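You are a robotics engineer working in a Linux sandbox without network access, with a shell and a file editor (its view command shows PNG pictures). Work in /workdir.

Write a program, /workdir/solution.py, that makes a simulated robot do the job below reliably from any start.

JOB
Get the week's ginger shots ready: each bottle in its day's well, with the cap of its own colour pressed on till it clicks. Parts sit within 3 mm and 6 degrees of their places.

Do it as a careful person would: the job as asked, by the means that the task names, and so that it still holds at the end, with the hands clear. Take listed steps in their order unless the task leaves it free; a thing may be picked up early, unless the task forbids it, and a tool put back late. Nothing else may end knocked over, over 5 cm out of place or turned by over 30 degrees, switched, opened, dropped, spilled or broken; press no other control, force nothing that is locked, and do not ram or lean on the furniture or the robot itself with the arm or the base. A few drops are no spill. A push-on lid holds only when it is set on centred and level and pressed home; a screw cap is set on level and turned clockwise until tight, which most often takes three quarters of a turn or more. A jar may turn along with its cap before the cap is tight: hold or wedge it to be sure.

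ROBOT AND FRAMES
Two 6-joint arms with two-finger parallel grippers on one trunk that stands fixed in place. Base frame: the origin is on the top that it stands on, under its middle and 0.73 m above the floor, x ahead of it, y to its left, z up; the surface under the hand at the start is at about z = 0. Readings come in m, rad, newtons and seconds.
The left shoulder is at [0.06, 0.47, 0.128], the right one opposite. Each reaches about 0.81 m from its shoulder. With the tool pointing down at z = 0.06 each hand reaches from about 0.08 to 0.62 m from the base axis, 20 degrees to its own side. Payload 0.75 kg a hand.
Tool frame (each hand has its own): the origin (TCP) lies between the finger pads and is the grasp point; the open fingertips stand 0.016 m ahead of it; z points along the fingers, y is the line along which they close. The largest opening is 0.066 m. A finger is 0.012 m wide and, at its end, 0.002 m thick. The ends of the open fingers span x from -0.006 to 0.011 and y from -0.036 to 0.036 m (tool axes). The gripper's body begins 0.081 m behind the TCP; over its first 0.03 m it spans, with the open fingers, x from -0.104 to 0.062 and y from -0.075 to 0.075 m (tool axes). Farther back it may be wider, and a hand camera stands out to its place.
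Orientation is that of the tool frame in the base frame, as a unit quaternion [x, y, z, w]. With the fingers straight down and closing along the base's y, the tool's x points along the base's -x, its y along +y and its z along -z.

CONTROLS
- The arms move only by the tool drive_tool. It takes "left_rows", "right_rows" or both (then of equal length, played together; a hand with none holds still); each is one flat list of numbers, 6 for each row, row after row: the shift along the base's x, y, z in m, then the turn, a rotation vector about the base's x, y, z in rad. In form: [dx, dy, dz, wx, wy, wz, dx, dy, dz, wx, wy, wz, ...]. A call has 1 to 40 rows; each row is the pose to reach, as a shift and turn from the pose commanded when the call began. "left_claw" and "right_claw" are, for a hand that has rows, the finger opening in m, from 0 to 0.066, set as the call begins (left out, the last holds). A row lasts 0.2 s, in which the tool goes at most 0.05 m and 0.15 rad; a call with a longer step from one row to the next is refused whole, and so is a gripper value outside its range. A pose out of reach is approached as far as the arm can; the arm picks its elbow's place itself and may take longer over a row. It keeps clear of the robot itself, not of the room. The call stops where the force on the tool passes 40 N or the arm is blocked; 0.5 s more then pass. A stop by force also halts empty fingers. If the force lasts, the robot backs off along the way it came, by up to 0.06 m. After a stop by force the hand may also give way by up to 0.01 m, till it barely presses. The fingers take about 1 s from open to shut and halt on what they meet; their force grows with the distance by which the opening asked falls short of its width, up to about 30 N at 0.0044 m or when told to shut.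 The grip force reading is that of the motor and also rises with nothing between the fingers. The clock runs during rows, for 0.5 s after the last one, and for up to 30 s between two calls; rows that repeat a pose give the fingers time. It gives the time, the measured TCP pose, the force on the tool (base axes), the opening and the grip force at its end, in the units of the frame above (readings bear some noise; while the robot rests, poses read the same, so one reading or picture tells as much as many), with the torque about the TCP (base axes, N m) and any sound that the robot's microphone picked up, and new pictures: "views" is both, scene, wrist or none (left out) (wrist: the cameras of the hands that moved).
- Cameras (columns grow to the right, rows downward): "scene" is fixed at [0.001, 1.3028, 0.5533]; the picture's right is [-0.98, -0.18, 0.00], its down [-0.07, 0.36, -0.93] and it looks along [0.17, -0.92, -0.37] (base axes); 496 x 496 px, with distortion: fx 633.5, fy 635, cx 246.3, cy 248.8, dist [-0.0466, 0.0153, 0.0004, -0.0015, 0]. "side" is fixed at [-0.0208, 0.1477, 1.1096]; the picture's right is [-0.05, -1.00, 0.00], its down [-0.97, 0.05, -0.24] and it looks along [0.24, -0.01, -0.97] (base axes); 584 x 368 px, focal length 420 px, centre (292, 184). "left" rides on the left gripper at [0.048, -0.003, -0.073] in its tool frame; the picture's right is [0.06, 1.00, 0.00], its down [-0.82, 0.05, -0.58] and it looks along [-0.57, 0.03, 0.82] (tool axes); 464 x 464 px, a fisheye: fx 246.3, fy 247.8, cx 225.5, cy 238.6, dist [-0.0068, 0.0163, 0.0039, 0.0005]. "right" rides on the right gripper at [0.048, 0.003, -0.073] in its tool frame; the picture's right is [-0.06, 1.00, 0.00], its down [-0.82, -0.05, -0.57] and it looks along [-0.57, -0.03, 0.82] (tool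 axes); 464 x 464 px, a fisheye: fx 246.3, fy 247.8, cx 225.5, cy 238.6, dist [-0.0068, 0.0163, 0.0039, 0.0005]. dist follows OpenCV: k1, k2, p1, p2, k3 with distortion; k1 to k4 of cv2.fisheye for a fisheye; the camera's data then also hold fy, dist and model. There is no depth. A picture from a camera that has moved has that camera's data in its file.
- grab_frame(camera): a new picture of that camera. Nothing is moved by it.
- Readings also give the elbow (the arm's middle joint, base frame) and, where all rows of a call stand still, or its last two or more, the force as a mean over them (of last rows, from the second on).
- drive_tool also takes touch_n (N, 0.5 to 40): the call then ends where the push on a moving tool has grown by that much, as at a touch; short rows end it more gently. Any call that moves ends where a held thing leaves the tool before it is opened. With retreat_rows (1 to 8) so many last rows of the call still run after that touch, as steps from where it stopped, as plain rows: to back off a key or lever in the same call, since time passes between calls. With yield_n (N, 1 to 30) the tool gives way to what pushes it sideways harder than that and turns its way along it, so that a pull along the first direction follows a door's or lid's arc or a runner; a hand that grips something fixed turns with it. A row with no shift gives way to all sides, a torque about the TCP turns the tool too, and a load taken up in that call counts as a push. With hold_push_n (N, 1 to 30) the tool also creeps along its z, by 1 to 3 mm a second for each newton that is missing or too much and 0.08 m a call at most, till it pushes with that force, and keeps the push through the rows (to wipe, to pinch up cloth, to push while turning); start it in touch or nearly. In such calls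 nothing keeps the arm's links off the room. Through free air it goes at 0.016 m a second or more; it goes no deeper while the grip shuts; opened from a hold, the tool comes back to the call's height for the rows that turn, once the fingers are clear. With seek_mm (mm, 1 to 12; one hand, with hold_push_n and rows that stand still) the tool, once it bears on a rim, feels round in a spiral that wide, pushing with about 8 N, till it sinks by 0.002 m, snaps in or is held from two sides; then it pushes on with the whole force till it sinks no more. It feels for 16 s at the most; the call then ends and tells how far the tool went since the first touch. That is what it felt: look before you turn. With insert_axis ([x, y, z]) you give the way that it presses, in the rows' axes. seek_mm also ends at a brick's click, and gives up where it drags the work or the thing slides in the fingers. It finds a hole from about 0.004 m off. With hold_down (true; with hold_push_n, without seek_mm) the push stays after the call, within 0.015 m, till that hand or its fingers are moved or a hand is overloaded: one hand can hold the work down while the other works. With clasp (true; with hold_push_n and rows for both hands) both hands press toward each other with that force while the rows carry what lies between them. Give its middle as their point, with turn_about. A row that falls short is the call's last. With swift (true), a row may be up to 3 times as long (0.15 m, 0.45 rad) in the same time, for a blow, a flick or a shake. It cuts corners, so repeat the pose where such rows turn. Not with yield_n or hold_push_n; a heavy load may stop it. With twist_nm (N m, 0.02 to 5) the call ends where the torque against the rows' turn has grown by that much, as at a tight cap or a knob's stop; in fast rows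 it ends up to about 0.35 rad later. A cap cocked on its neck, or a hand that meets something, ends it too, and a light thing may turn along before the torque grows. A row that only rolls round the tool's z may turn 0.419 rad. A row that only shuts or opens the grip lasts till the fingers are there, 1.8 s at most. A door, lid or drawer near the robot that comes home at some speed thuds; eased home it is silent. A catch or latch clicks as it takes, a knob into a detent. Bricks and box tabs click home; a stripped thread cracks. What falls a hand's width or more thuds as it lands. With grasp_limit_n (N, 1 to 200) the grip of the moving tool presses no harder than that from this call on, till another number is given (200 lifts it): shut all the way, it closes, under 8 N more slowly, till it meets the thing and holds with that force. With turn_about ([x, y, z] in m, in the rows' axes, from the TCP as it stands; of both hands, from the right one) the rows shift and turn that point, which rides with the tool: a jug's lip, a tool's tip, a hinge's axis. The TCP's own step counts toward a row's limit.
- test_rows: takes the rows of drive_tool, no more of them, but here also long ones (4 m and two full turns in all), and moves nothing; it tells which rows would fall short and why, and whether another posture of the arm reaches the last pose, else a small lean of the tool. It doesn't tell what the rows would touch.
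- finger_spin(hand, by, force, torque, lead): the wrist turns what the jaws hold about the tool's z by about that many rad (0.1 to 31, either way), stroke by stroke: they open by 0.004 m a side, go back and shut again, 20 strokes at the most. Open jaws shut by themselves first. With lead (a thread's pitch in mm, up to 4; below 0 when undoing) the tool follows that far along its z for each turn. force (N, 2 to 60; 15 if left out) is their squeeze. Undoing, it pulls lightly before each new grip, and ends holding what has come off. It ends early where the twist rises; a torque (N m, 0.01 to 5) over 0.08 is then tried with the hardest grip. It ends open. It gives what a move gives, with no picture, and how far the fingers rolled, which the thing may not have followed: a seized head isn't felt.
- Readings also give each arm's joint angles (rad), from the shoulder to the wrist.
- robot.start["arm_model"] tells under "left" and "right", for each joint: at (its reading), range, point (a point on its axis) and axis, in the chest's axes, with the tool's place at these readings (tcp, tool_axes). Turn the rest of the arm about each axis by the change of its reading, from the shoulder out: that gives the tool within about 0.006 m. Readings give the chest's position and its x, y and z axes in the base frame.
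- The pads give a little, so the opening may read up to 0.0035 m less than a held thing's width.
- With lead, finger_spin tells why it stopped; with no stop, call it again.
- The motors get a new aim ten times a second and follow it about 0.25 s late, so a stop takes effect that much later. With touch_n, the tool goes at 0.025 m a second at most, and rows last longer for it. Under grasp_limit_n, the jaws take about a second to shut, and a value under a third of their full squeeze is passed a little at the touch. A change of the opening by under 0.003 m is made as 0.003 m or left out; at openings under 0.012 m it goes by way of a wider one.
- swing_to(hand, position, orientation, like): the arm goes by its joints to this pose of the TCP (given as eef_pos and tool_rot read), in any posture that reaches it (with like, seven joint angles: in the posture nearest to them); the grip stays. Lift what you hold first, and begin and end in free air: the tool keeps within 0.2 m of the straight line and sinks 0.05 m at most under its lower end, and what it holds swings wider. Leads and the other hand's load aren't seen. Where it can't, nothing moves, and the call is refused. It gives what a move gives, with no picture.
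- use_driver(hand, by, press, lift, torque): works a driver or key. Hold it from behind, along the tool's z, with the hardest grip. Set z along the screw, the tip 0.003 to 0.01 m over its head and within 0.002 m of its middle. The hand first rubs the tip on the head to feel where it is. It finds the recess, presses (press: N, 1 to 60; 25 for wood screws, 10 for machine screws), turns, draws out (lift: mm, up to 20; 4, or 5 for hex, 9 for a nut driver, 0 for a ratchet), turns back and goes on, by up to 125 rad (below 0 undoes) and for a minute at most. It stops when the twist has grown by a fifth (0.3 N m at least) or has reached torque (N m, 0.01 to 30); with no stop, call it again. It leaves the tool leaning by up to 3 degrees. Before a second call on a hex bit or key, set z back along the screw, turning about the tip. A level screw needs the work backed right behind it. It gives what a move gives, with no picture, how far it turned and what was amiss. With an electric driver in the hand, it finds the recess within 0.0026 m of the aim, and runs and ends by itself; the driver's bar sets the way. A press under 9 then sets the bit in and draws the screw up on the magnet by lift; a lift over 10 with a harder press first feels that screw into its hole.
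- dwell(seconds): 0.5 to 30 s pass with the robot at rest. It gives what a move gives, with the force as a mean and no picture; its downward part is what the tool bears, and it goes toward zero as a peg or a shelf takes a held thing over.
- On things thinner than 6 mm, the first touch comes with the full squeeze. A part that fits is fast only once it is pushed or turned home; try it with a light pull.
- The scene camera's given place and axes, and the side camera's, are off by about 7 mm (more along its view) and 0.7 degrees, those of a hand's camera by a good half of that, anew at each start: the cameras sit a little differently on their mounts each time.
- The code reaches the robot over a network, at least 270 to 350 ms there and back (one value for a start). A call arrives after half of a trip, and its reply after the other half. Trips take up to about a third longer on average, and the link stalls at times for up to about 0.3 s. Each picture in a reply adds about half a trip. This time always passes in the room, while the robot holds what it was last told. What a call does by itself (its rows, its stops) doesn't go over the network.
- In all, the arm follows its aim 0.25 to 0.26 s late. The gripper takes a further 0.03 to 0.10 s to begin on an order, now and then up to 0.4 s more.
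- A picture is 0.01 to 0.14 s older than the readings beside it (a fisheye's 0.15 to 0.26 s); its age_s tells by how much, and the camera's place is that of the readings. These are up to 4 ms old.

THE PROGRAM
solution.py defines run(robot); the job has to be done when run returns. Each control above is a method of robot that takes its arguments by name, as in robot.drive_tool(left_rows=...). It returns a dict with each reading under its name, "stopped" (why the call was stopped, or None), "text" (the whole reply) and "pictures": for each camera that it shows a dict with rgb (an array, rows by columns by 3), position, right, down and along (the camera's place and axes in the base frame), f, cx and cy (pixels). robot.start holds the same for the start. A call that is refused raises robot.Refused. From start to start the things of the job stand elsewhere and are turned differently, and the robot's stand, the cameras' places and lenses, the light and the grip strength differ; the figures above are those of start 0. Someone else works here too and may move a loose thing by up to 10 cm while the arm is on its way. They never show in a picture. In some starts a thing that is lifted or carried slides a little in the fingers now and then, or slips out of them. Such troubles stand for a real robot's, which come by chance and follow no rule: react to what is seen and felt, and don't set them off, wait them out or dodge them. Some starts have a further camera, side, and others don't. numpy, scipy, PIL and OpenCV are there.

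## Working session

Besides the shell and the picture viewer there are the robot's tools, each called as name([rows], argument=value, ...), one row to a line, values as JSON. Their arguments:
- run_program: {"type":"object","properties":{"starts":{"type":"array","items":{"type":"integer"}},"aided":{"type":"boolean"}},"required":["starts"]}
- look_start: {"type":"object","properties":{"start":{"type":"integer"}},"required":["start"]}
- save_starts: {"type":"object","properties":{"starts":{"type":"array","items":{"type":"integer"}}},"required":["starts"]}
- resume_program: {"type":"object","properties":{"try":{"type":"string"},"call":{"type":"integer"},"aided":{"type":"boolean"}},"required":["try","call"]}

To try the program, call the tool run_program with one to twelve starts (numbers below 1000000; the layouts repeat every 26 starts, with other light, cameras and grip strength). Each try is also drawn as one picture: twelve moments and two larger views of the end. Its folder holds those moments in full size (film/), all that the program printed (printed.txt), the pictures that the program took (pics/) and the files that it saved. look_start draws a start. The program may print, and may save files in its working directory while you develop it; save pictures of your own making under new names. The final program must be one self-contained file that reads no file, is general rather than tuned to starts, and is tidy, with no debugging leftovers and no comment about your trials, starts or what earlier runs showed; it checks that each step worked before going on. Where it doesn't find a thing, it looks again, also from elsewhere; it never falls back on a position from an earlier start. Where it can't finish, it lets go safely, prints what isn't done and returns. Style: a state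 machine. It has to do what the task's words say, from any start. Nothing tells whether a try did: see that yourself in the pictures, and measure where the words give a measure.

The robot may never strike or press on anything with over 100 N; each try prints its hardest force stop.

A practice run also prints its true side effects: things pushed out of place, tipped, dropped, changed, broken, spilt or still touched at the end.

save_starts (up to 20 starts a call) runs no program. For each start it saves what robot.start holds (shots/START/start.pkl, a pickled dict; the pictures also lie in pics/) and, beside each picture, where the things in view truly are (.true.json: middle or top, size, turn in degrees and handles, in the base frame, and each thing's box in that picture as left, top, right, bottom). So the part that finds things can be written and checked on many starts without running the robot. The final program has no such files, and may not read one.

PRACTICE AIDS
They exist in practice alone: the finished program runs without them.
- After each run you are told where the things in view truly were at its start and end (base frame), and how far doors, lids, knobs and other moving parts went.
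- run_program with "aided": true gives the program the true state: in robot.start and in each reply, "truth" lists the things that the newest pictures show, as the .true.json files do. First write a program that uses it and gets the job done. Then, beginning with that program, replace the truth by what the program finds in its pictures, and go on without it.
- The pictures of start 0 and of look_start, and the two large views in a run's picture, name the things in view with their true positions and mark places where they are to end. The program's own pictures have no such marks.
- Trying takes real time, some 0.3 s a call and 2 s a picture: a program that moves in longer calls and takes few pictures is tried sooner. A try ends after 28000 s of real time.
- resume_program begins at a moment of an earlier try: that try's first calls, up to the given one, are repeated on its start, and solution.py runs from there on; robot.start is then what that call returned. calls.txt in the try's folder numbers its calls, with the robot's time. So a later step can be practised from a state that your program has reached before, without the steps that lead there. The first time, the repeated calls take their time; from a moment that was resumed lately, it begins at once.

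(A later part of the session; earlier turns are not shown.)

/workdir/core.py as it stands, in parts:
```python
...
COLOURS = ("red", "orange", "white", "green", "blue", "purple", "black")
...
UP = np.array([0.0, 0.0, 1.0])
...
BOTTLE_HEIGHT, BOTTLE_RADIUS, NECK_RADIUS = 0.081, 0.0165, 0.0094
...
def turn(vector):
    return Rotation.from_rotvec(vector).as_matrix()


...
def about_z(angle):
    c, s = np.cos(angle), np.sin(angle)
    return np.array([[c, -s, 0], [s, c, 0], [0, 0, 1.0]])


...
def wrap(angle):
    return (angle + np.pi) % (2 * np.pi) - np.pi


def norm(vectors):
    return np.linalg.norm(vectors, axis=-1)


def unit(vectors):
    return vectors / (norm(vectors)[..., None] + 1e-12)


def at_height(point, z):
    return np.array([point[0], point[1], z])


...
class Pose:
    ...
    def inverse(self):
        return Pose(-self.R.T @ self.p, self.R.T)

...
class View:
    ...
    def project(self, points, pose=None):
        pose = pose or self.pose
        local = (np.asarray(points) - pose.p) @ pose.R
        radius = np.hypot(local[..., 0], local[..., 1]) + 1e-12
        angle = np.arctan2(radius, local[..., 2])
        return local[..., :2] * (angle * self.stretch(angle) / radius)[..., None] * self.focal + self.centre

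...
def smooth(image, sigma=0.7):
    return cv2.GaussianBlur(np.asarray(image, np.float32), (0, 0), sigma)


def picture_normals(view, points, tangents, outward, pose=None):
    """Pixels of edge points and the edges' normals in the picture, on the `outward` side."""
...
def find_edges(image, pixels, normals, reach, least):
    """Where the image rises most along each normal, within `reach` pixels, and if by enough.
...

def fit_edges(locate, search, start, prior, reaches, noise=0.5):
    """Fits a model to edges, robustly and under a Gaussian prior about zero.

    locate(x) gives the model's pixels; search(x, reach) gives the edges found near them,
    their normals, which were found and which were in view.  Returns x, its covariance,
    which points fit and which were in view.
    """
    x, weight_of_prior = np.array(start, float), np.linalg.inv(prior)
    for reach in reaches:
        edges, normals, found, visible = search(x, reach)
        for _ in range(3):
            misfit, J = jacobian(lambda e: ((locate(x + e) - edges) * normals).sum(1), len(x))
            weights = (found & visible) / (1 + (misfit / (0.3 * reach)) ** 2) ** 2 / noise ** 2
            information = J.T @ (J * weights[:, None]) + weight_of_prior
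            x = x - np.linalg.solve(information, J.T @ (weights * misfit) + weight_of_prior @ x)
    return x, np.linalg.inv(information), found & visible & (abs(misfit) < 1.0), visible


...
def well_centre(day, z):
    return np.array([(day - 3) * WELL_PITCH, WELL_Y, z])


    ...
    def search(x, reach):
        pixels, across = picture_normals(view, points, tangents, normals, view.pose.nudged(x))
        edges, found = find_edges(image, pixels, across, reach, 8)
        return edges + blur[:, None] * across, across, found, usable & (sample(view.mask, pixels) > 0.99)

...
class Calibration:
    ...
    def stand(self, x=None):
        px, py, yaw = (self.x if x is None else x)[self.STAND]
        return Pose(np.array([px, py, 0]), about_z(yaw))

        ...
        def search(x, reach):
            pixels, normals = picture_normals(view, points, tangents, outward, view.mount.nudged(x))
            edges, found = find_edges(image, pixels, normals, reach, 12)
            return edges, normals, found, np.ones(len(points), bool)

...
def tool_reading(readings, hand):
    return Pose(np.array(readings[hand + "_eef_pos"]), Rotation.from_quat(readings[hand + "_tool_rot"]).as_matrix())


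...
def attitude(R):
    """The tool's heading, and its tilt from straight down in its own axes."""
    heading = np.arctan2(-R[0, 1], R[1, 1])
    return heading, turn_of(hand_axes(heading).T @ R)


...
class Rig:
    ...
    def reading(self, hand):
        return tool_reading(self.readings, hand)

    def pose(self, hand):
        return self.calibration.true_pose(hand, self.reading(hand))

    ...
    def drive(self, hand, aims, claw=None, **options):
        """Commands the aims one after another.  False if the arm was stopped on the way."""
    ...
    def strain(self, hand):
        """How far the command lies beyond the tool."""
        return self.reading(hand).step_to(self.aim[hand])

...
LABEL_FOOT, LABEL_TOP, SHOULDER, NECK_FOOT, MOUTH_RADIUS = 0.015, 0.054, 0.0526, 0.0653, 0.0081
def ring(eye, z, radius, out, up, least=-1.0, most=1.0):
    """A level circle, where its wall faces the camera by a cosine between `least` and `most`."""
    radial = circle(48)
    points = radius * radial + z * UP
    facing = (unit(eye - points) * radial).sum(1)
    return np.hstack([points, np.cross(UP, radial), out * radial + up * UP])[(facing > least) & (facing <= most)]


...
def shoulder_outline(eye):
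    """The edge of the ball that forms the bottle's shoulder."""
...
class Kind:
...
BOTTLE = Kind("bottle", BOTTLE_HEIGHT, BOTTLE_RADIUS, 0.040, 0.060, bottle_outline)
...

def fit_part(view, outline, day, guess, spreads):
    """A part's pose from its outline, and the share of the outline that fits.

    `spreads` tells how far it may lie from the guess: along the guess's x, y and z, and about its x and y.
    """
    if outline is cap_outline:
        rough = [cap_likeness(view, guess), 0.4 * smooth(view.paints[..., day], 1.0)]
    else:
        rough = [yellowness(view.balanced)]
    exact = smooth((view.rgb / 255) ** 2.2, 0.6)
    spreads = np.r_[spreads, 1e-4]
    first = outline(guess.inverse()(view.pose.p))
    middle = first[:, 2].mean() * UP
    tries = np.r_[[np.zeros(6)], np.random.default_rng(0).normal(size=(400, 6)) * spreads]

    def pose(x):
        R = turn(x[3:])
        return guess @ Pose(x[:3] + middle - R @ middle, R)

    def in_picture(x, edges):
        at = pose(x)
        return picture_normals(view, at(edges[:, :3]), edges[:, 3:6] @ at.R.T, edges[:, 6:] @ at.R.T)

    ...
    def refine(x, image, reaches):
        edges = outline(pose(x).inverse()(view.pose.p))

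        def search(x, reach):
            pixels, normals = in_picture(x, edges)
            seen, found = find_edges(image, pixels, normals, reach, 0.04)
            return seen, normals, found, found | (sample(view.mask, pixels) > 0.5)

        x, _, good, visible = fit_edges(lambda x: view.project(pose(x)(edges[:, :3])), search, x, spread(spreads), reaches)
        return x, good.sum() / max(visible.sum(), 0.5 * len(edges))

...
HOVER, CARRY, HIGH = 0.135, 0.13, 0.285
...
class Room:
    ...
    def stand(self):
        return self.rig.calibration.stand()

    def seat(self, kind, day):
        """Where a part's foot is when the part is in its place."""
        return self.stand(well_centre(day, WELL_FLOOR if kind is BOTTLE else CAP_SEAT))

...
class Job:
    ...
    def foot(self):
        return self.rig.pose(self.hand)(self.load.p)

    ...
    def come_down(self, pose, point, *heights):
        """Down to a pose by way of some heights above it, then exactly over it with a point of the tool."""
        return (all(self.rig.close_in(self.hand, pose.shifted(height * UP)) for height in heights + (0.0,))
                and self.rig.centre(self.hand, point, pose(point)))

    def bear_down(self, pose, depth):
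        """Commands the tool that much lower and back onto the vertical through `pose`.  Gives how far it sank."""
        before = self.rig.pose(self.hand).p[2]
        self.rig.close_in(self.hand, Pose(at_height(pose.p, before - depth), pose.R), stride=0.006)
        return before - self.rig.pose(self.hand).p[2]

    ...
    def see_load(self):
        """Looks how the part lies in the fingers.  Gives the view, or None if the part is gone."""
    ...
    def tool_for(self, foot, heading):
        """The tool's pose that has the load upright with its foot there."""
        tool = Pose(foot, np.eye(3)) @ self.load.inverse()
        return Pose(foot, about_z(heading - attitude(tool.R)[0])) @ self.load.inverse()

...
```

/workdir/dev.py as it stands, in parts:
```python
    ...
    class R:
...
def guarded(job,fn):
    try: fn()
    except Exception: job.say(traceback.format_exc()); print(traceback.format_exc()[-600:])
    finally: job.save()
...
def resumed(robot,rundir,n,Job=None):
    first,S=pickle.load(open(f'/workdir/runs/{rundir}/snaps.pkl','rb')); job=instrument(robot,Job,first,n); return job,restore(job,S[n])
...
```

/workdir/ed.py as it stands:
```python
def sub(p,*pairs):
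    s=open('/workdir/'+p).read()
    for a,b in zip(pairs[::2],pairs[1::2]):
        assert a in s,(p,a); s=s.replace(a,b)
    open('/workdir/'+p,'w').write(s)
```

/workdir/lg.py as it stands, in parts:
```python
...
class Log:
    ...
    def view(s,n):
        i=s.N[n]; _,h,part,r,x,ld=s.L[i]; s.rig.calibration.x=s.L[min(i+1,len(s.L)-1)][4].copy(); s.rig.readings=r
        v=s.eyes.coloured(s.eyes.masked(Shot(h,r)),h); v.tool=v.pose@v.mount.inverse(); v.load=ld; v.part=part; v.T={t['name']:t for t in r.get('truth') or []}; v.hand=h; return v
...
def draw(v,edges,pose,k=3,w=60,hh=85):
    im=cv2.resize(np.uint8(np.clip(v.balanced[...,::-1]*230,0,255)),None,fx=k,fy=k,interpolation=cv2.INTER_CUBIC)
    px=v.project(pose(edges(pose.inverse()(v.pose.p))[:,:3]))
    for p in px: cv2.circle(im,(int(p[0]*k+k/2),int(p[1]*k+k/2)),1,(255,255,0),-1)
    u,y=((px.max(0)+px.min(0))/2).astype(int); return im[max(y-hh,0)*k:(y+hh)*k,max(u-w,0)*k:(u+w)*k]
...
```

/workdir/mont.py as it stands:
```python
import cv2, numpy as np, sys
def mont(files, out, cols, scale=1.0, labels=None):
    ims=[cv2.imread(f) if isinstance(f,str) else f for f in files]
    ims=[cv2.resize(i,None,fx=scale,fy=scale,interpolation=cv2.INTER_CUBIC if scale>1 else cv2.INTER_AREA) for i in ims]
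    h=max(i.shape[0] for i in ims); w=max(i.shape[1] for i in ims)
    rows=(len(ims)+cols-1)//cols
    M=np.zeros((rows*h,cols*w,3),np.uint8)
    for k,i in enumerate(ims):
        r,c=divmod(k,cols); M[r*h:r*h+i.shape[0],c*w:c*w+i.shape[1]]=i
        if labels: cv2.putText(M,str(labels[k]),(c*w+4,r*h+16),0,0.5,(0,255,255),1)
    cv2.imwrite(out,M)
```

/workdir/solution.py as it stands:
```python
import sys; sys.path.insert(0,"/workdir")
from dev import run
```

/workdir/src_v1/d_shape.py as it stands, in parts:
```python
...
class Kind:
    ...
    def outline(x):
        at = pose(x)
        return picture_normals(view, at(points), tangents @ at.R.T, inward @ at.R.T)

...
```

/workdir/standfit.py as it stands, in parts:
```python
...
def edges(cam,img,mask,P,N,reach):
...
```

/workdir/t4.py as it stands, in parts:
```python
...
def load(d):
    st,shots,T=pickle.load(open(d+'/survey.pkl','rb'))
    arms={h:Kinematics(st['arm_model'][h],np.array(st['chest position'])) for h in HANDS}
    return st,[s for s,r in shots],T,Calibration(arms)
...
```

run_program(starts=[3,11,24,17], aided=true)

```text
start 3: the program ran to its end; ended at 1356 s after 744 calls; force stops 0; side effects: none; picture: runs/013_start3/film.png
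truly, at the start (base frame, m): marble shot stand middle [0.105, -0.178, 0.018], turned 176.0 degrees; red shot bottle middle [0.1, 0.298, 0.041], turned 47.0 degrees; orange shot bottle middle [0.238, 0.166, 0.041], turned 40.0 degrees; white shot bottle middle [0.235, 0.256, 0.041], turned -75.0 degrees; green shot bottle middle [0.076, 0.109, 0.041], turned 124.0 degrees; blue shot bottle middle [0.18, 0.34, 0.041], turned 8.0 degrees; purple shot bottle middle [0.219, -0.046, 0.041], turned -63.0 degrees; black shot bottle middle [0.004, 0.135, 0.041], turned -86.0 degrees; red bottle cap middle [-0.055, -0.286, 0.009], turned 54.0 degrees; orange bottle cap middle [0.093, -0.298, 0.009], turned 33.0 degrees; white bottle cap middle [0.321, -0.264, 0.009], turned 25.0 degrees; green bottle cap middle [0.039, -0.074, 0.009], turned 154.0 degrees; blue bottle cap middle [0.181, 0.149, 0.009], turned 104.0 degrees; purple bottle cap middle [0.288, -0.347, 0.009], turned 38.0 degrees; black bottle cap middle [0.232, -0.291, 0.009], turned -128.0 degrees; leaflet middle [0.459, 0.021, 0.133], turned -94.0 degrees
truly, at the end (base frame, m): marble shot stand middle [0.105, -0.178, 0.018], turned 176.0 degrees; red shot bottle middle [0.248, -0.199, 0.053], turned 110.0 degrees; orange shot bottle middle [0.199, -0.195, 0.053], turned 30.0 degrees; white shot bottle middle [0.152, -0.192, 0.053], turned -25.0 degrees; green shot bottle middle [0.104, -0.19, 0.053], turned 145.0 degrees; blue shot bottle middle [0.056, -0.185, 0.053], turned -33.0 degrees; purple shot bottle middle [0.009, -0.182, 0.053], turned -34.0 degrees; black shot bottle middle [-0.04, -0.179, 0.053], turned 52.0 degrees; red bottle cap middle [0.248, -0.199, 0.089], turned -12.0 degrees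; orange bottle cap middle [0.199, -0.195, 0.089], turned -44.0 degrees; white bottle cap middle [0.152, -0.192, 0.089], turned 93.0 degrees; green bottle cap middle [0.104, -0.19, 0.089], turned -173.0 degrees; blue bottle cap middle [0.056, -0.185, 0.089], turned -177.0 degrees; purple bottle cap middle [0.009, -0.182, 0.089], turned 102.0 degrees; black bottle cap middle [-0.04, -0.179, 0.089], turned 68.0 degrees; lid middle [0.49, -0.53, 0.107], turned -78.0 degrees
clicks 7 |

start 11: the program ran to its end; ended at 1302 s after 753 calls; force stops 0; side effects: none; picture: runs/013_start11/film.png
truly, at the start (base frame, m): marble shot stand middle [0.289, -0.091, 0.018], turned -95.0 degrees; red shot bottle middle [0.35, 0.426, 0.041], turned -76.0 degrees; orange shot bottle middle [0.336, 0.278, 0.041], turned 47.0 degrees; white shot bottle middle [0.404, 0.026, 0.041], turned 104.0 degrees; green shot bottle middle [0.363, 0.148, 0.041], turned 163.0 degrees; blue shot bottle middle [0.245, 0.452, 0.041], turned 124.0 degrees; purple shot bottle middle [0.203, 0.216, 0.041], turned -15.0 degrees; black shot bottle middle [0.057, 0.117, 0.041], turned -87.0 degrees; red bottle cap middle [0.309, -0.35, 0.009], turned 58.0 degrees; orange bottle cap middle [0.455, -0.208, 0.009], turned 91.0 degrees; white bottle cap middle [0.397, -0.163, 0.009], turned 56.0 degrees; green bottle cap middle [0.179, -0.209, 0.009], turned -11.0 degrees; blue bottle cap middle [0.398, -0.248, 0.009], turned 128.0 degrees; purple bottle cap middle [0.408, -0.056, 0.009], turned -161.0 degrees; black bottle cap middle [0.076, -0.065, 0.009], turned 128.0 degrees; leaflet middle [0.576, 0.085, 0.133], turned -93.0 degrees
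truly, at the end (base frame, m): marble shot stand middle [0.289, -0.091, 0.018], turned -95.0 degrees; red shot bottle middle [0.314, 0.052, 0.053], turned -124.0 degrees; orange shot bottle middle [0.309, 0.004, 0.053], turned 6.0 degrees; white shot bottle middle [0.305, -0.043, 0.053], turned 8.0 degrees; green shot bottle middle [0.301, -0.092, 0.053], turned 178.0 degrees; blue shot bottle middle [0.296, -0.138, 0.053], turned -9.0 degrees; purple shot bottle middle [0.292, -0.186, 0.053], turned 7.0 degrees; black shot bottle middle [0.288, -0.234, 0.053], turned -159.0 degrees; red bottle cap middle [0.314, 0.052, 0.089], turned 112.0 degrees; orange bottle cap middle [0.309, 0.004, 0.089], turned 120.0 degrees; white bottle cap middle [0.305, -0.043, 0.089], turned 134.0 degrees; green bottle cap middle [0.301, -0.092, 0.089], turned 40.0 degrees; blue bottle cap middle [0.296, -0.138, 0.089], turned 163.0 degrees; purple bottle cap middle [0.292, -0.186, 0.089], turned -160.0 degrees; black bottle cap middle [0.288, -0.234, 0.089], turned 88.0 degrees; lid middle [0.64, -0.48, 0.107], turned -78.0 degrees
clicks 7 | 189 lower>CARRY c0 ; 381 approach>CHOOSE c5 ; 408 lower>CARRY c5 ; 722 carry>CARRY c2 ; 724 carry>CARRY c2 ; 726 carry>CARRY c2

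start 24: the program ran to its end; ended at 1244 s after 718 calls; force stops 0; side effects: none; picture: runs/013_start24/film.png
truly, at the start (base frame, m): marble shot stand middle [0.329, -0.161, 0.018], turned 86.0 degrees; red shot bottle middle [0.438, 0.045, 0.041], turned -84.0 degrees; orange shot bottle middle [0.338, 0.246, 0.041], turned 84.0 degrees; white shot bottle middle [0.423, 0.265, 0.041], turned 84.0 degrees; green shot bottle middle [0.249, 0.1, 0.041], turned -101.0 degrees; blue shot bottle middle [0.365, 0.091, 0.041], turned 145.0 degrees; purple shot bottle middle [0.335, 0.351, 0.041], turned 177.0 degrees; black shot bottle middle [0.347, 0.448, 0.041], turned 136.0 degrees; red bottle cap middle [0.424, -0.344, 0.009], turned -159.0 degrees; orange bottle cap middle [0.338, -0.405, 0.009], turned -91.0 degrees; white bottle cap middle [0.435, -0.121, 0.009], turned -17.0 degrees; green bottle cap middle [0.133, -0.208, 0.009], turned 143.0 degrees; blue bottle cap middle [0.424, -0.266, 0.009], turned 63.0 degrees; purple bottle cap middle [0.118, -0.277, 0.009], turned 110.0 degrees; black bottle cap middle [0.087, -0.076, 0.009], turned 44.0 degrees; leaflet middle [0.582, -0.059, 0.133], turned -93.0 degrees
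truly, at the end (base frame, m): marble shot stand middle [0.329, -0.161, 0.018], turned 86.0 degrees; red shot bottle middle [0.306, -0.303, 0.053], turned -132.0 degrees; orange shot bottle middle [0.31, -0.257, 0.053], turned 80.0 degrees; white shot bottle middle [0.315, -0.207, 0.053], turned 73.0 degrees; green shot bottle middle [0.319, -0.16, 0.053], turned 137.0 degrees; blue shot bottle middle [0.323, -0.112, 0.053], turned 15.0 degrees; purple shot bottle middle [0.325, -0.064, 0.053], turned 22.0 degrees; black shot bottle middle [0.328, -0.017, 0.053], turned 78.0 degrees; red bottle cap middle [0.306, -0.303, 0.089], turned -114.0 degrees; orange bottle cap middle [0.31, -0.257, 0.089], turned -48.0 degrees; white bottle cap middle [0.315, -0.207, 0.089], turned -88.0 degrees; green bottle cap middle [0.319, -0.16, 0.089], turned 117.0 degrees; blue bottle cap middle [0.323, -0.112, 0.089], turned 162.0 degrees; purple bottle cap middle [0.325, -0.064, 0.089], turned 106.0 degrees; black bottle cap middle [0.328, -0.017, 0.089], turned 0.0 degrees; lid middle [0.64, -0.58, 0.107], turned -78.0 degrees
clicks 7 | 329 approach>CHOOSE b4

start 17: the program ran to its end; ended at 1363 s after 782 calls; force stops 0; side effects: none; picture: runs/013_start17/film.png
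truly, at the start (base frame, m): marble shot stand middle [0.297, -0.073, 0.018], turned 137.0 degrees; red shot bottle middle [0.18, 0.361, 0.041], turned 127.0 degrees; orange shot bottle middle [0.385, 0.328, 0.041], turned -88.0 degrees; white shot bottle middle [0.334, 0.139, 0.041], turned 80.0 degrees; green shot bottle middle [0.429, 0.21, 0.041], turned -161.0 degrees; blue shot bottle middle [0.302, 0.424, 0.041], turned -74.0 degrees; purple shot bottle middle [0.142, 0.293, 0.041], turned -51.0 degrees; black shot bottle middle [0.256, 0.274, 0.041], turned 13.0 degrees; red bottle cap middle [0.196, -0.272, 0.009], turned -179.0 degrees; orange bottle cap middle [0.368, -0.389, 0.009], turned 53.0 degrees; white bottle cap middle [0.285, -0.43, 0.009], turned 177.0 degrees; green bottle cap middle [0.427, -0.283, 0.009], turned -7.0 degrees; blue bottle cap middle [0.217, -0.392, 0.009], turned 2.0 degrees; purple bottle cap middle [0.305, -0.258, 0.009], turned 124.0 degrees; black bottle cap middle [0.158, -0.342, 0.009], turned -99.0 degrees; leaflet middle [0.598, 0.03, 0.133], turned -95.0 degrees
truly, at the end (base frame, m): marble shot stand middle [0.297, -0.073, 0.018], turned 137.0 degrees; red shot bottle middle [0.396, -0.178, 0.053], turned 160.0 degrees; orange shot bottle middle [0.36, -0.145, 0.053], turned -8.0 degrees; white shot bottle middle [0.325, -0.113, 0.053], turned -2.0 degrees; green shot bottle middle [0.29, -0.081, 0.053], turned 30.0 degrees; blue shot bottle middle [0.255, -0.048, 0.053], turned -132.0 degrees; purple shot bottle middle [0.219, -0.015, 0.053], turned -58.0 degrees; black shot bottle middle [0.184, 0.018, 0.053], turned -2.0 degrees; red bottle cap middle [0.396, -0.178, 0.089], turned 110.0 degrees;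 orange bottle cap middle [0.36, -0.145, 0.089], turned 85.0 degrees; white bottle cap middle [0.325, -0.113, 0.089], turned -67.0 degrees; green bottle cap middle [0.29, -0.081, 0.089], turned 87.0 degrees; blue bottle cap middle [0.255, -0.048, 0.089], turned 100.0 degrees; purple bottle cap middle [0.219, -0.015, 0.089], turned -154.0 degrees; black bottle cap middle [0.184, 0.018, 0.089], turned -30.0 degrees; lid middle [0.64, -0.58, 0.107], turned -78.0 degrees
clicks 7 | 292 lower>CARRY c4 ; 380 lower>CARRY b1
```

```bash
cd /workdir; cat > seg.sh <<'EOF'
# usage: seg.sh rundir from to
awk -v a=$2 -v b=$3 '/^  [0-9]+ /{n=$1} n>=a&&n<=b' runs/$1/log.txt | sed -E 's/ +/ /g; s/\[ /[/g; s/ stand (True|False)/ \1/; s/cpu [0-9.]+//' | cut -c1-${4:-135}
EOF
sh seg.sh 013_start11 176 189; echo; sh seg.sh 013_start11 400 407; echo; sh seg.sh 013_start17 283 290;  echo; sh seg.sh 013_start17 369 378; sh seg.sh 013_start11 722 730 | grep mouth
```

```text
 176 r n17 foot [314. 46.9 142.4] F [-6 -10 -2] op 26 tilt [1.1 0.4] 
 177 r n1 foot [314.1 47. 142.5] F [-5 -8 -3] op 26 tilt [1. 0.3] PIC
 fit cap 0.98 d [0.2 0.2 -0.4] [-0. -0.3] at [313.8 47.2 141.7] tool [3.1 0.1 21.4] True 43 45
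 fit mouth 0.86 d [0.3 0.1 1. ] [0. 0.1] at [314.8 52.1 13. ] tool [48.6 -1.9 141.9] True 43 45
<< ALIGN  ([0.313, 0.046, 0.151], 1)
>> ALIGN 177 cap red
 178 r n3 foot [316.1 54.1 118.4] F [2 1 2] op 26 tilt [-0.1 -0.3] 
 179 r n2 foot [314.4 52.8 103.4] F [0 0 2] op 26 tilt [-0.2 0.2] 
 180 r n2 foot [314.4 52.3 101.1] F [-2 -1 1] op 26 tilt [-0.1 0.3] 
 181 r n1 foot [314.3 52.2 100.9] F [-1 -1 0] op 26 tilt [-0.1 0.4] PIC
 fit cap 0.87 d [0.3 0.3 -0.1] [-0. -0.3] at [314.2 52.5 100.2] tool [2.9 0.4 21.6] True 42 43
 182 r n2 foot [315.4 52.4 99.3] F [0 1 2] op 26 tilt [-0.2 0.1] 
<< LOWER  ([0.315, 0.05, 0.109], 1)
>> LOWER 182 cap red
 183 r n3 foot [315.7 51.4 93.2] F [0 1 3] op 26 tilt [0.2 -0.2] 
 184 r n3 foot [315.7 54.1 92.3] F [0 -2 7] op 26 tilt [-0.4 -0.7] 
 185 r n3 foot [316. 55. 92.4] F [2 3 12] op 26 tilt [-0.4 -1.1] 
 186 r n3 foot [316.2 56. 92.5] F [0 2 4] op 26 tilt [-0.5 -1.5] 
 187 r n3 foot [313.6 47. 93.6] F [-3 -6 -2] op 26 tilt [0.7 1. ] 
 188 r n3 foot [315.6 51.1 101.5] F [-3 -8 -1] op 26 tilt [-0.1 0.3] 
 189 r n3 foot [316.1 52.1 124.9] F [0 -4 -3] op 26 tilt [0.1 0.8] 
<< CARRY  ([0.315, 0.05, 0.135], 1)
>> CARRY 189 cap red

 400 r n2 foot [290.3 -186.1 96.1] F [-1 -2 0] op 26 tilt [-0.1 0.5] 
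 401 r n2 foot [290.3 -185.9 96.1] F [0 0 -1] op 26 tilt [-0.1 0.4] 
 402 r n2 foot [291.3 -184.5 96.6] F [-2 -1 -1] op 26 tilt [-0.4 0.1] 
<< LOWER  ([0.292, -0.186, 0.106], 1)
>> LOWER 402 cap purple
 403 r n3 foot [292.1 -185.3 91.1] F [0 1 5] op 26 tilt [0.1 -0.4] 
 404 r n3 foot [293. -183.9 90.4] F [-1 -2 16] op 26 tilt [-0.6 -0.7] 
 405 r n2 foot [293.2 -183.8 90.5] F [0 -1 7] op 26 tilt [-0.7 -0.7] 
 406 r n3 foot [289.5 -187.9 92.7] F [-1 -2 -2] op 26 tilt [0.6 0.6] 
 407 r n3 foot [291.2 -184.8 98.3] F [0 0 -3] op 26 tilt [0.2 0.7] 

 283 r n2 foot [254.1 -50.9 97.2] F [-1 -3 0] op 26 tilt [-0.5 0.1] 
 284 r n2 foot [252.8 -51.1 97. ] F [-3 -6 -2] op 26 tilt [-0.1 0.1] 
 285 r n2 foot [253. -50.8 97. ] F [-2 -4 0] op 26 tilt [-0.2 0.2] 
 286 r n2 foot [253. -50.6 97. ] F [-2 -6 0] op 26 tilt [-0.2 0.2] 
<< LOWER  ([0.253, -0.049, 0.106], 0)
>> LOWER 286 cap blue
 287 r n3 foot [254.6 -46.5 94.5] F [-1 3 4] op 26 tilt [-0.4 -1.1] 
 288 r n3 foot [254.1 -47.3 93. ] F [-1 -1 8] op 26 tilt [-0.2 -1. ] 
 289 r n3 foot [254.1 -47.3 92.5] F [-1 1 12] op 26 tilt [-0.3 -0.9] 
 290 r n3 foot [254. -46.7 92.3] F [-4 -8 -1] op 26 tilt [-0.3 -0.9] 

 369 r n5 foot [360.4 -145.6 63.5] F [2 1 1] op 32 tilt [-0.5 -0.2] 
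 370 r n2 foot [360.3 -146.1 45.1] F [1 1 3] op 32 tilt [0.1 -0.1] 
 371 r n1 foot [360.3 -146.3 44.4] F [0 1 2] op 32 tilt [0.1 -0.1] PIC
 fit bottle 0.83 d [0.3 0.3 -0.1] [0.2 0. ] at [360. -145.9 44. ] tool [2.1 0.2 58. ] True 77 81
 372 r n2 foot [362.6 -145.7 40.3] F [1 0 2] op 32 tilt [-0.1 -0.1] 
 373 r n2 foot [360.8 -147.7 39.2] F [0 1 2] op 32 tilt [0.2 0.3] 
 374 r n2 foot [360.1 -147.8 37.5] F [-2 -1 0] op 32 tilt [0.5 0.4] 
 375 r n2 foot [360.4 -146.9 37. ] F [-1 -1 0] op 32 tilt [0.4 0.3] 
<< LOWER  ([0.36, -0.146, 0.075], 1)
>> LOWER 375 bottle orange
 376 r n3 foot [361.6 -144.9 35.9] F [2 1 11] op 32 tilt [-0. -0.3] 
 377 r n3 foot [361.5 -145.1 35.6] F [-1 -2 15] op 32 tilt [-0.4 -0.6] 
 378 r n3 foot [361.5 -145.1 35.6] F [-2 -3 1] op 32 tilt [-0.4 -0.6] 
 fit mouth 0.53 d [-0.2 0.9 0.4] [0.1 0.3] at [303.6 -43.1 12.4] tool [20.9 -5.7 148.7] True 57 57
 fit mouth 0.54 d [-0.2 0.9 0.4] [0. 0.2] at [303.7 -43. 12.4] tool [21.1 -5.5 148.8] True 58 58
 fit mouth 0.54 d [-0.2 0.9 0.4] [0. 0.2] at [303.6 -43.1 12.4] tool [21.1 -5.9 147.8] True 59 59
 fit mouth 0.58 d [-0.2 0.8 0.4] [-0. 0.2] at [303.6 -43.3 12.4] tool [21.3 -5.6 148.6] True 60 60
```

```bash
cd /workdir && cat > e1.py <<'EOF'
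from dev import *
def run(robot):
    job,st=resumed(robot,'013_start11',182); rig=job.rig; h=job.hand; e=job.entry.copy()
    def go():
        for off in ((0.003,0,0),(0,-0.003,0),(-0.002,0.002,0)):
            job.come_down(job.tool_for(e+off+0.003*UP,job.heading),job.load.p,0.006)
            s=rig.strain(h); t=job.R.clock
            ok=rig.drive(h,[rig.aim[h]]*3,hold_push_n=8,seek_mm=4,insert_axis=[0,0,-1])
            print(off,round(job.R.clock-t),'s',(job.foot()-e)*1e3,rig.readings[h+'_force'],rig.readings['text'][:330].replace('\n',' '))
            rig.aim[h]=rig.reading(h); b=job.foot(); rig.drive(h,[rig.aim[h]]*3); print('   hold',(job.foot()-b)*1e3,rig.readings[h+'_force'])
            if rig.clicks>job.clicks: break
            p=job.tool_for(e,job.heading)
            for _ in range(3): job.bear_down(p,-0.008)
            job.see_load()
    job.clicks=rig.clicks; guarded(job,go)
EOF
printf 'import sys; sys.path.insert(0,"/workdir")\nfrom e1 import run\n' > solution.py
cat > u6.py <<'EOF'
from lg import *
g=Log(sys.argv[1]); ims=[]; ns=[int(a) for a in sys.argv[2:]]
for n in ns:
    v=g.view(n); p,q=fit_part(v,mouth_outline,v.part[1],Pose(g.room.seat(BOTTLE,v.part[1]),np.eye(3)),[0.002,0.002,0.0005,0.005,0.005]); ims.append(draw(v,mouth_outline,p,5,45,45)); print(n,q)
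mont(ims,'v/a.png',4,.7,ns)
EOF
cat runs/013*/log.txt | grep "fit mouth" | awk '{print $3}' | sort -n | head -20 | tr '\n' ' '; echo; for s in 3 11 24 17; do grep -B3 "fit mouth 0.[56]" runs/013_start$s/log.txt | grep PIC | awk '{printf "%s ",$1}'; echo; done;  grep -h "fit \(cap\|bottle\)" runs/013*/log.txt | sed -E 's/\[ */[/g; s/ +/ /g' | awk '$3<0.66' | cut -c1-70 | head -12; python u6.py runs/013_start11 722 177
```

```text
0.45 0.47 0.48 0.5 0.52 0.52 0.53 0.53 0.54 0.54 0.54 0.55 0.56 0.56 0.57 0.57 0.57 0.58 0.58 0.58 
89 286 302 400 480 482 497 580 642 727 
98 129 144 285 379 396 410 498 503 520 608 610 623 706 722 724 726 728 
481 582 597 687 700 
97 136 257 259 422 522 524 541 636 651 743 
 fit bottle 0.63 d [0.7 -2. 2.4] [-0.2 -0.2] at [140.2 292.4 2.4] tool
722 0.5540540540540541
177 0.8375
```

resume_program(try="013_start11", call=182, aided=true)

```text
start 11: the program ran to its end; ended at 437 s after 31 calls; force stops 0; side effects: week mon cap is still touched; picture: runs/014_start11/film.png
truly, at the start (base frame, m): marble shot stand middle [0.289, -0.091, 0.018], turned -95.0 degrees; red shot bottle middle [0.35, 0.426, 0.041], turned -76.0 degrees; orange shot bottle middle [0.336, 0.278, 0.041], turned 47.0 degrees; white shot bottle middle [0.404, 0.026, 0.041], turned 104.0 degrees; green shot bottle middle [0.363, 0.148, 0.041], turned 163.0 degrees; blue shot bottle middle [0.245, 0.452, 0.041], turned 124.0 degrees; purple shot bottle middle [0.203, 0.216, 0.041], turned -15.0 degrees; black shot bottle middle [0.057, 0.117, 0.041], turned -87.0 degrees; red bottle cap middle [0.309, -0.35, 0.009], turned 58.0 degrees; orange bottle cap middle [0.455, -0.208, 0.009], turned 91.0 degrees; white bottle cap middle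 [0.397, -0.163, 0.009], turned 56.0 degrees; green bottle cap middle [0.179, -0.209, 0.009], turned -11.0 degrees; blue bottle cap middle [0.398, -0.248, 0.009], turned 128.0 degrees; purple bottle cap middle [0.408, -0.056, 0.009], turned -161.0 degrees; black bottle cap middle [0.076, -0.065, 0.009], turned 128.0 degrees; leaflet middle [0.576, 0.085, 0.133], turned -93.0 degrees
truly, at the end (base frame, m): marble shot stand middle [0.289, -0.091, 0.018], turned -95.0 degrees; red shot bottle middle [0.313, 0.051, 0.053], turned -134.0 degrees; orange shot bottle middle [0.309, 0.004, 0.053], turned 6.0 degrees; white shot bottle middle [0.404, 0.026, 0.041], turned 104.0 degrees; green shot bottle middle [0.363, 0.148, 0.041], turned 163.0 degrees; blue shot bottle middle [0.245, 0.452, 0.041], turned 124.0 degrees; purple shot bottle middle [0.203, 0.216, 0.041], turned -15.0 degrees; black shot bottle middle [0.057, 0.117, 0.041], turned -87.0 degrees; red bottle cap middle [0.314, 0.05, 0.117], turned 111.0 degrees; orange bottle cap middle [0.309, 0.004, 0.089], turned 120.0 degrees; white bottle cap middle [0.397, -0.163, 0.009], turned 56.0 degrees; green bottle cap middle [0.179, -0.209, 0.009], turned -11.0 degrees; blue bottle cap middle [0.398, -0.248, 0.009], turned 128.0 degrees; purple bottle cap middle [0.408, -0.056, 0.009], turned -161.0 degrees; black bottle cap middle [0.076, -0.065, 0.009], turned 128.0 degrees; leaflet middle [0.576, 0.085, 0.133], turned -93.0 degrees
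(0.003, 0, 0) 15 s [  1.5   4.1 -13.7] [-0.9, -2.0, 1.1] clock: 377.5 left_eef_pos: [0.2633, 0.5203, 0.3088] left_tool_rot: [-0.016, 1.0, -0.012, 0.0] left_force: [-0.4, 0.0, 0.3] left_mean force: [-0.01, -0.13, -0.08] left_ft_torque: [0.0, -0.01, 0.01] left_opening: 0.066 left_finger_force: 0.1 left_joint angles: [-0.264, -0.45, 0.0, 1.737, 0.024, 1.864, -0.225] left_elbow: [-0.0139,
   hold [-0.2 -0.3  0.1] [-2.3, -3.7, -1.4]
(0, -0.003, 0) 18 s [ 0.3  0.9 -1.9] [-3.7, -7.1, 8.8] clock: 406.0 left_eef_pos: [0.2633, 0.5203, 0.3088] left_tool_rot: [-0.016, 1.0, -0.012, 0.0] left_force: [0.0, -0.4, 0.1] left_mean force: [-0.07, -0.02, 0.01] left_ft_torque: [-0.01, 0.03, 0.07] left_opening: 0.066 left_finger_force: 0.0 left_joint angles: [-0.264, -0.45, 0.0, 1.737, 0.024, 1.864, -0.225] left_elbow: [-0.0139,
   hold [ 0.   0.2 -0. ] [-2.3, -5.3, 8.0]
(-0.002, 0.002, 0) 8 s [ -0.9   3.  -11.1] [-3.0, -3.6, -1.8] clock: 430.1 left_eef_pos: [0.2633, 0.5203, 0.3088] left_tool_rot: [-0.016, 1.0, -0.012, 0.0] left_force: [0.3, 0.6, 0.2] left_mean force: [-0.01, -0.06, -0.02] left_ft_torque: [0.03, 0.0, -0.01] left_opening: 0.066 left_finger_force: 0.2 left_joint angles: [-0.264, -0.45, 0.0, 1.737, 0.024, 1.864, -0.225] left_elbow: [-0.0139, 
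   hold [0.  0.2 0.2] [-0.9, -1.0, -0.9]
clicks 1 | 187 (right hand): it sank and bears again, or is held from two sides; the com  ; 208 (right hand): it sank and bears again, or is held from two sides; the com
```

View /workdir/v/a.png

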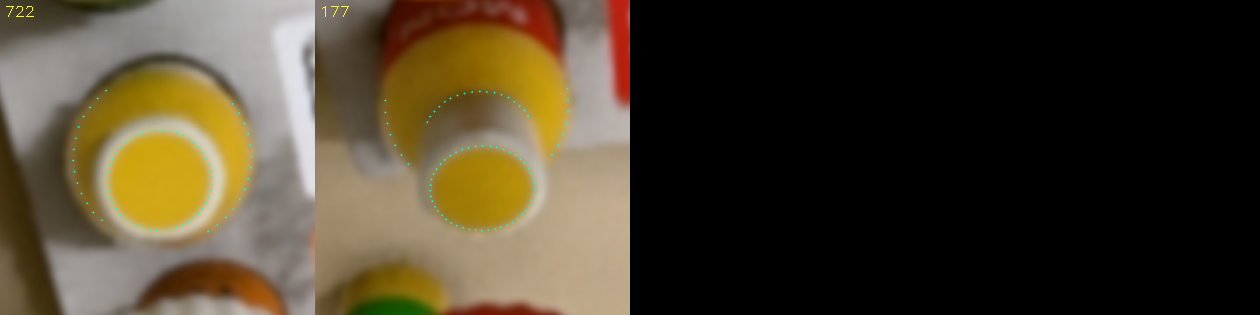

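```bash
cd /workdir && cat > u7.py <<'EOF'
from lg import *
import core,re
R=[];Q=[]
for rd in sys.argv[1:]:
    g=Log(rd); txt=open(rd+'/log.txt').read().split('\n'); n=0
    for l in txt:
        if 'PIC' in l: n=int(l.split()[0])
        if 'fit mouth' in l:
            v=g.view(n); at=np.array([float(x) for x in re.search(r'at \[(.*?)\]',l)[1].split()])/1e3; at[2]=.012
            p,q=fit_part(v,mouth_outline,0,Pose(at,np.eye(3)),[.002,.002,.0005,.005,.005]); eye=p.inverse()(v.pose.p); s=np.degrees(np.arctan2(norm(eye[:2]),eye[2]-.06)); Q.append((s,q))
            ex=smooth((v.rgb/255)**2.2,.6)
            for k,E in(('disc',ring(eye,.081,MOUTH_RADIUS,-1,0)),('neck',ring(eye,NECK_FOOT,NECK_RADIUS,1,-1,.15)),('sh',shoulder_outline(eye))):
                if not len(E): continue
                px,nr=picture_normals(v,p(E[:,:3]),E[:,3:6]@p.R.T,E[:,6:]@p.R.T); e,f=find_edges(ex,px,nr,3,.04); r=-((e-px)*nr).sum(1)
                a=abs(wrap(np.arctan2(E[:,1],E[:,0])-np.arctan2(eye[1],eye[0])))
                R+=[(k,s,np.degrees(a[i]),r[i],f[i]) for i in range(len(E))]
for lo,hi in((0,14),(14,22),(22,32),(32,60)):
    q=[x[1] for x in Q if lo<=x[0]<hi]; print(lo,len(q),'q',np.round([np.min(q),np.mean(q)],2))
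    for k in('disc','neck','sh'):
        o=''
        for a,b in((0,45),(45,90),(90,135),(135,181)):
            S=np.array([x[3:] for x in R if x[0]==k and lo<=x[1]<hi and a<=x[2]<b],float)
            if len(S)>10: r=S[S[:,1]>0,0]; o+=' | %d: f%.2f %.2f±%.2f'%(a,S[:,1].mean(),np.median(r),1.48*np.median(abs(r-np.median(r))))
        print('  ',k,o)
EOF
python u7.py runs/013_start11 runs/013_start17 runs/013_start3 runs/013_start24
```

```text
0 32 q [0.46 0.66]
   disc  | 0: f1.00 0.35±0.61 | 45: f0.99 0.23±0.47 | 90: f0.93 0.34±0.71 | 135: f0.80 1.59±1.17
   neck  | 0: f0.20 0.06±0.54
   sh  | 0: f1.00 0.33±0.24 | 45: f0.99 0.69±0.78 | 90: f0.86 0.90±0.79 | 135: f0.74 0.80±0.77
14 27 q [0.52 0.64]
   disc  | 0: f1.00 0.13±0.34 | 45: f0.97 0.33±0.68 | 90: f0.83 1.86±1.02 | 135: f0.91 2.04±0.67
   neck  | 0: f0.64 -0.20±0.29 | 45: f1.00 -0.06±1.01
   sh  | 45: f1.00 0.90±0.83 | 90: f0.91 0.99±0.90
22 11 q [0.51 0.65]
   disc  | 0: f0.92 0.14±0.47 | 45: f0.93 0.39±0.69 | 90: f0.89 1.88±0.80 | 135: f0.94 1.93±0.57
   neck  | 0: f0.97 -0.10±0.36 | 45: f1.00 0.04±0.50
   sh  | 45: f1.00 0.56±0.54 | 90: f0.97 1.12±0.71Traceback (most recent call last):
  File "/workdir/u7.py", line 18, in <module>
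    q=[x[1] for x in Q if lo<=x[0]<hi]; print(lo,len(q),'q',np.round([np.min(q),np.mean(q)],2))
                                                                      ~~~~~~^^^
    return _wrapreduction(a, np.minimum, 'min', axis, None, out,
                          keepdims=keepdims, initial=initial, where=where)
    return ufunc.reduce(obj, axis, dtype, out, **passkwargs)
           ~~~~~~~~~~~~^^^^^^^^^^^^^^^^^^^^^^^^^^^^^^^^^^^^^
ValueError: zero-size array to reduction operation minimum which has no identity
```

```bash
cd /workdir && python - <<'EOF'
from ed import sub
sub('src/d_shape.py','''    exact = smooth((view.rgb / 255) ** 2.2, 0.6)
    spreads = np.r_[spreads, 1e-4]
''','''    exact = rough[0] if outline is mouth_outline and YEL else smooth((view.rgb / 255) ** 2.2, 0.6)
    spreads = np.r_[spreads, BLUR]
''','R = turn(x[3:])','R = turn([x[3], x[4], 0])',
'''        edges = outline(pose(x).inverse()(view.pose.p))

        def search(x, reach):
            pixels, normals = in_picture(x, edges)
''','''        edges = outline(pose(x).inverse()(view.pose.p))
        normals = in_picture(x, edges)[1]

        def locate(x):
            return view.project(pose(x)(edges[:, :3])) - 1000 * x[5] * normals

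        def search(x, reach):
            pixels = locate(x)
''','fit_edges(lambda x: view.project(pose(x)(edges[:, :3])), search,','fit_edges(locate, search,',
'size=(400, 6)) * spreads]','size=(400, 6)) * spreads * [1, 1, 1, 1, 1, 0]]','def fit_part(','YEL,BLUR=True,0.0005\ndef fit_part(')
EOF
sh build.sh; cat > u8.py <<'EOF'
from lg import *
import core,re
D=[]
for rd in sys.argv[1:]:
    g=Log(rd); txt=open(rd+'/log.txt').read().split('\n'); n=0
    for l in txt:
        if 'PIC' in l: n=int(l.split()[0])
        if 'fit mouth' in l:
            v=g.view(n); v.paints=None; v.stand=g.room.stand; v.seat=g.room.seat(BOTTLE,v.part[1]); v.key=rd,v.part[1]; D.append(v)
for core.YEL,core.BLUR in((0,1e-6),(1,1e-6),(1,.0005),(0,.0005)):
    G={}; Q=[]; A=[]
    for v in D:
        p,q=fit_part(v,mouth_outline,0,Pose(v.seat,np.eye(3)),[.002,.002,.0005,.005,.005]); Q.append(q); m=p(.081*UP); G.setdefault(v.key,[]).append(v.stand.inverse()(m)[:2]); A.append((m-v.seat)@unit((v.seat-v.pose.p)*[1,1,0]))
    d=np.array([norm(x[0]-x[1]) for x in G.values() if len(x)>1])*1e3
    print(core.YEL,core.BLUR,'q',np.percentile(Q,[0,10,50]),'pair',np.percentile(d,[50,90,100]),'away %.2f'%(np.mean(A)*1e3))
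EOF
python u8.py runs/013_start11 runs/013_start17 runs/013_start3 runs/013_start24; python u4.py runs/013_start11 runs/013_start17 | cut -c1-150
```

```text
0 1e-06 q [0.45 0.53 0.65] pair [0.36 0.95 1.66] away 0.30
1 1e-06 q [0.65 0.76 0.85] pair [0.43 1.29 2.13] away 0.75
1 0.0005 q [0.72 0.76 0.87] pair [0.42 1.08 1.9 ] away 0.58
0 0.0005 q [0.53 0.67 0.81] pair [0.51 1.11 1.91] away 0.56
12 free 3 q min 0.88 mean 0.93 dz [ 0.8  0.8 -0.9] old -0.2
22 free 9 q min 0.86 mean 0.92 dz [-1.1 -1.8 -1.5  1.1  0.  -0.6 -2.1 -0.4 -0.9] old -0.8
22 held 33 q min 0.72 mean 0.86 dz [-0.9 -0.5  0.2  0.2 -0.4 -0.5 -0.2 -1.6 -0.7 -0.6 -0.6  0.1] old -0.6
32 free 2 q min 0.82 mean 0.88 dz [ 0.3 -0.5] old -0.1
32 held 9 q min 0.86 mean 0.90 dz [-0.1 -0.3 -0.1 -0.8  0.1 -1.   0.   0.1 -0.3] old -0.3
45 held 4 q min 0.83 mean 0.91 dz [-0.3 -0.8 -1.2  0.5] old -0.4
[(28, 655, 'whi', 'held', np.float64(0.72)), (23, 414, 'ora', 'free', np.float64(0.86)), (27, 649, 'whi', 'held', np.float64(0.85)), (28, 651, 'whi', 
```

```bash
cd /workdir && cat > u9.py <<'EOF'
from lg import *
import re
E={'cap':[],'bottle':[]}
for rd in sys.argv[1:]:
    g=Log(rd); txt=open(rd+'/log.txt').read().split('\n'); st=''
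    at=lambda l:np.array([float(x) for x in re.search(r'at \[(.*?)\]',l)[1].split()])/1e3
    for l in txt:
        if l.startswith('>>'): st=l.split()[1]
        if l.startswith('>> CARRY'): m=None
        if 'PIC' in l: n=int(l.split()[0])
        if 'fit mouth' in l and st=='CARRY': m=at(l)
        if st=='ALIGN' and l.startswith('   fit') and float(l.split()[2])>.6:
            _,h,part,r,x,ld=g.L[g.N[n]]; T={t['name']:t for t in r['truth']}; c=COLOURS[part[1]]; p=at(l); R=about_z(attitude(tool_reading(r,h).R)[0])
            if part[0]=='cap' and m is not None and c+' shot bottle' in T:
                E['cap'].append(((np.array(T[c+' bottle cap']['centre'])-T[c+' shot bottle']['centre']-[0,0,.009-.0405])-(p-m))@R*1e3)
            if part[0]=='bottle' and p[2]>.03 and 'marble shot stand' in T:
                s=T['marble shot stand']; w=Pose(np.r_[s['centre'][:2],0],about_z(np.radians(s['yaw'])))(well_centre(part[1],0)); g.rig.calibration.x=g.L[g.N[n]+1][4]
                E['bottle'].append(((np.array(T[c+' shot bottle']['centre'])-[0,0,.0405]-w)-(p-at_height(g.room.seat(BOTTLE,part[1]),0)))@R*1e3)
for k,e in E.items(): print(k,len(e),'true-believed mean',np.mean(e,0),'sd',np.std(e,0),'max',np.abs(e).max(0))
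EOF
python u9.py runs/013_start*
```

```text
cap 32 true-believed mean [-0.27  0.07  0.46] sd [0.79 0.47 0.6 ] max [1.96 1.44 1.6 ]
bottle 30 true-believed mean [ 0.53  0.34 -2.49] sd [0.73 0.71 0.58] max [1.88 2.21 3.5 ]
```

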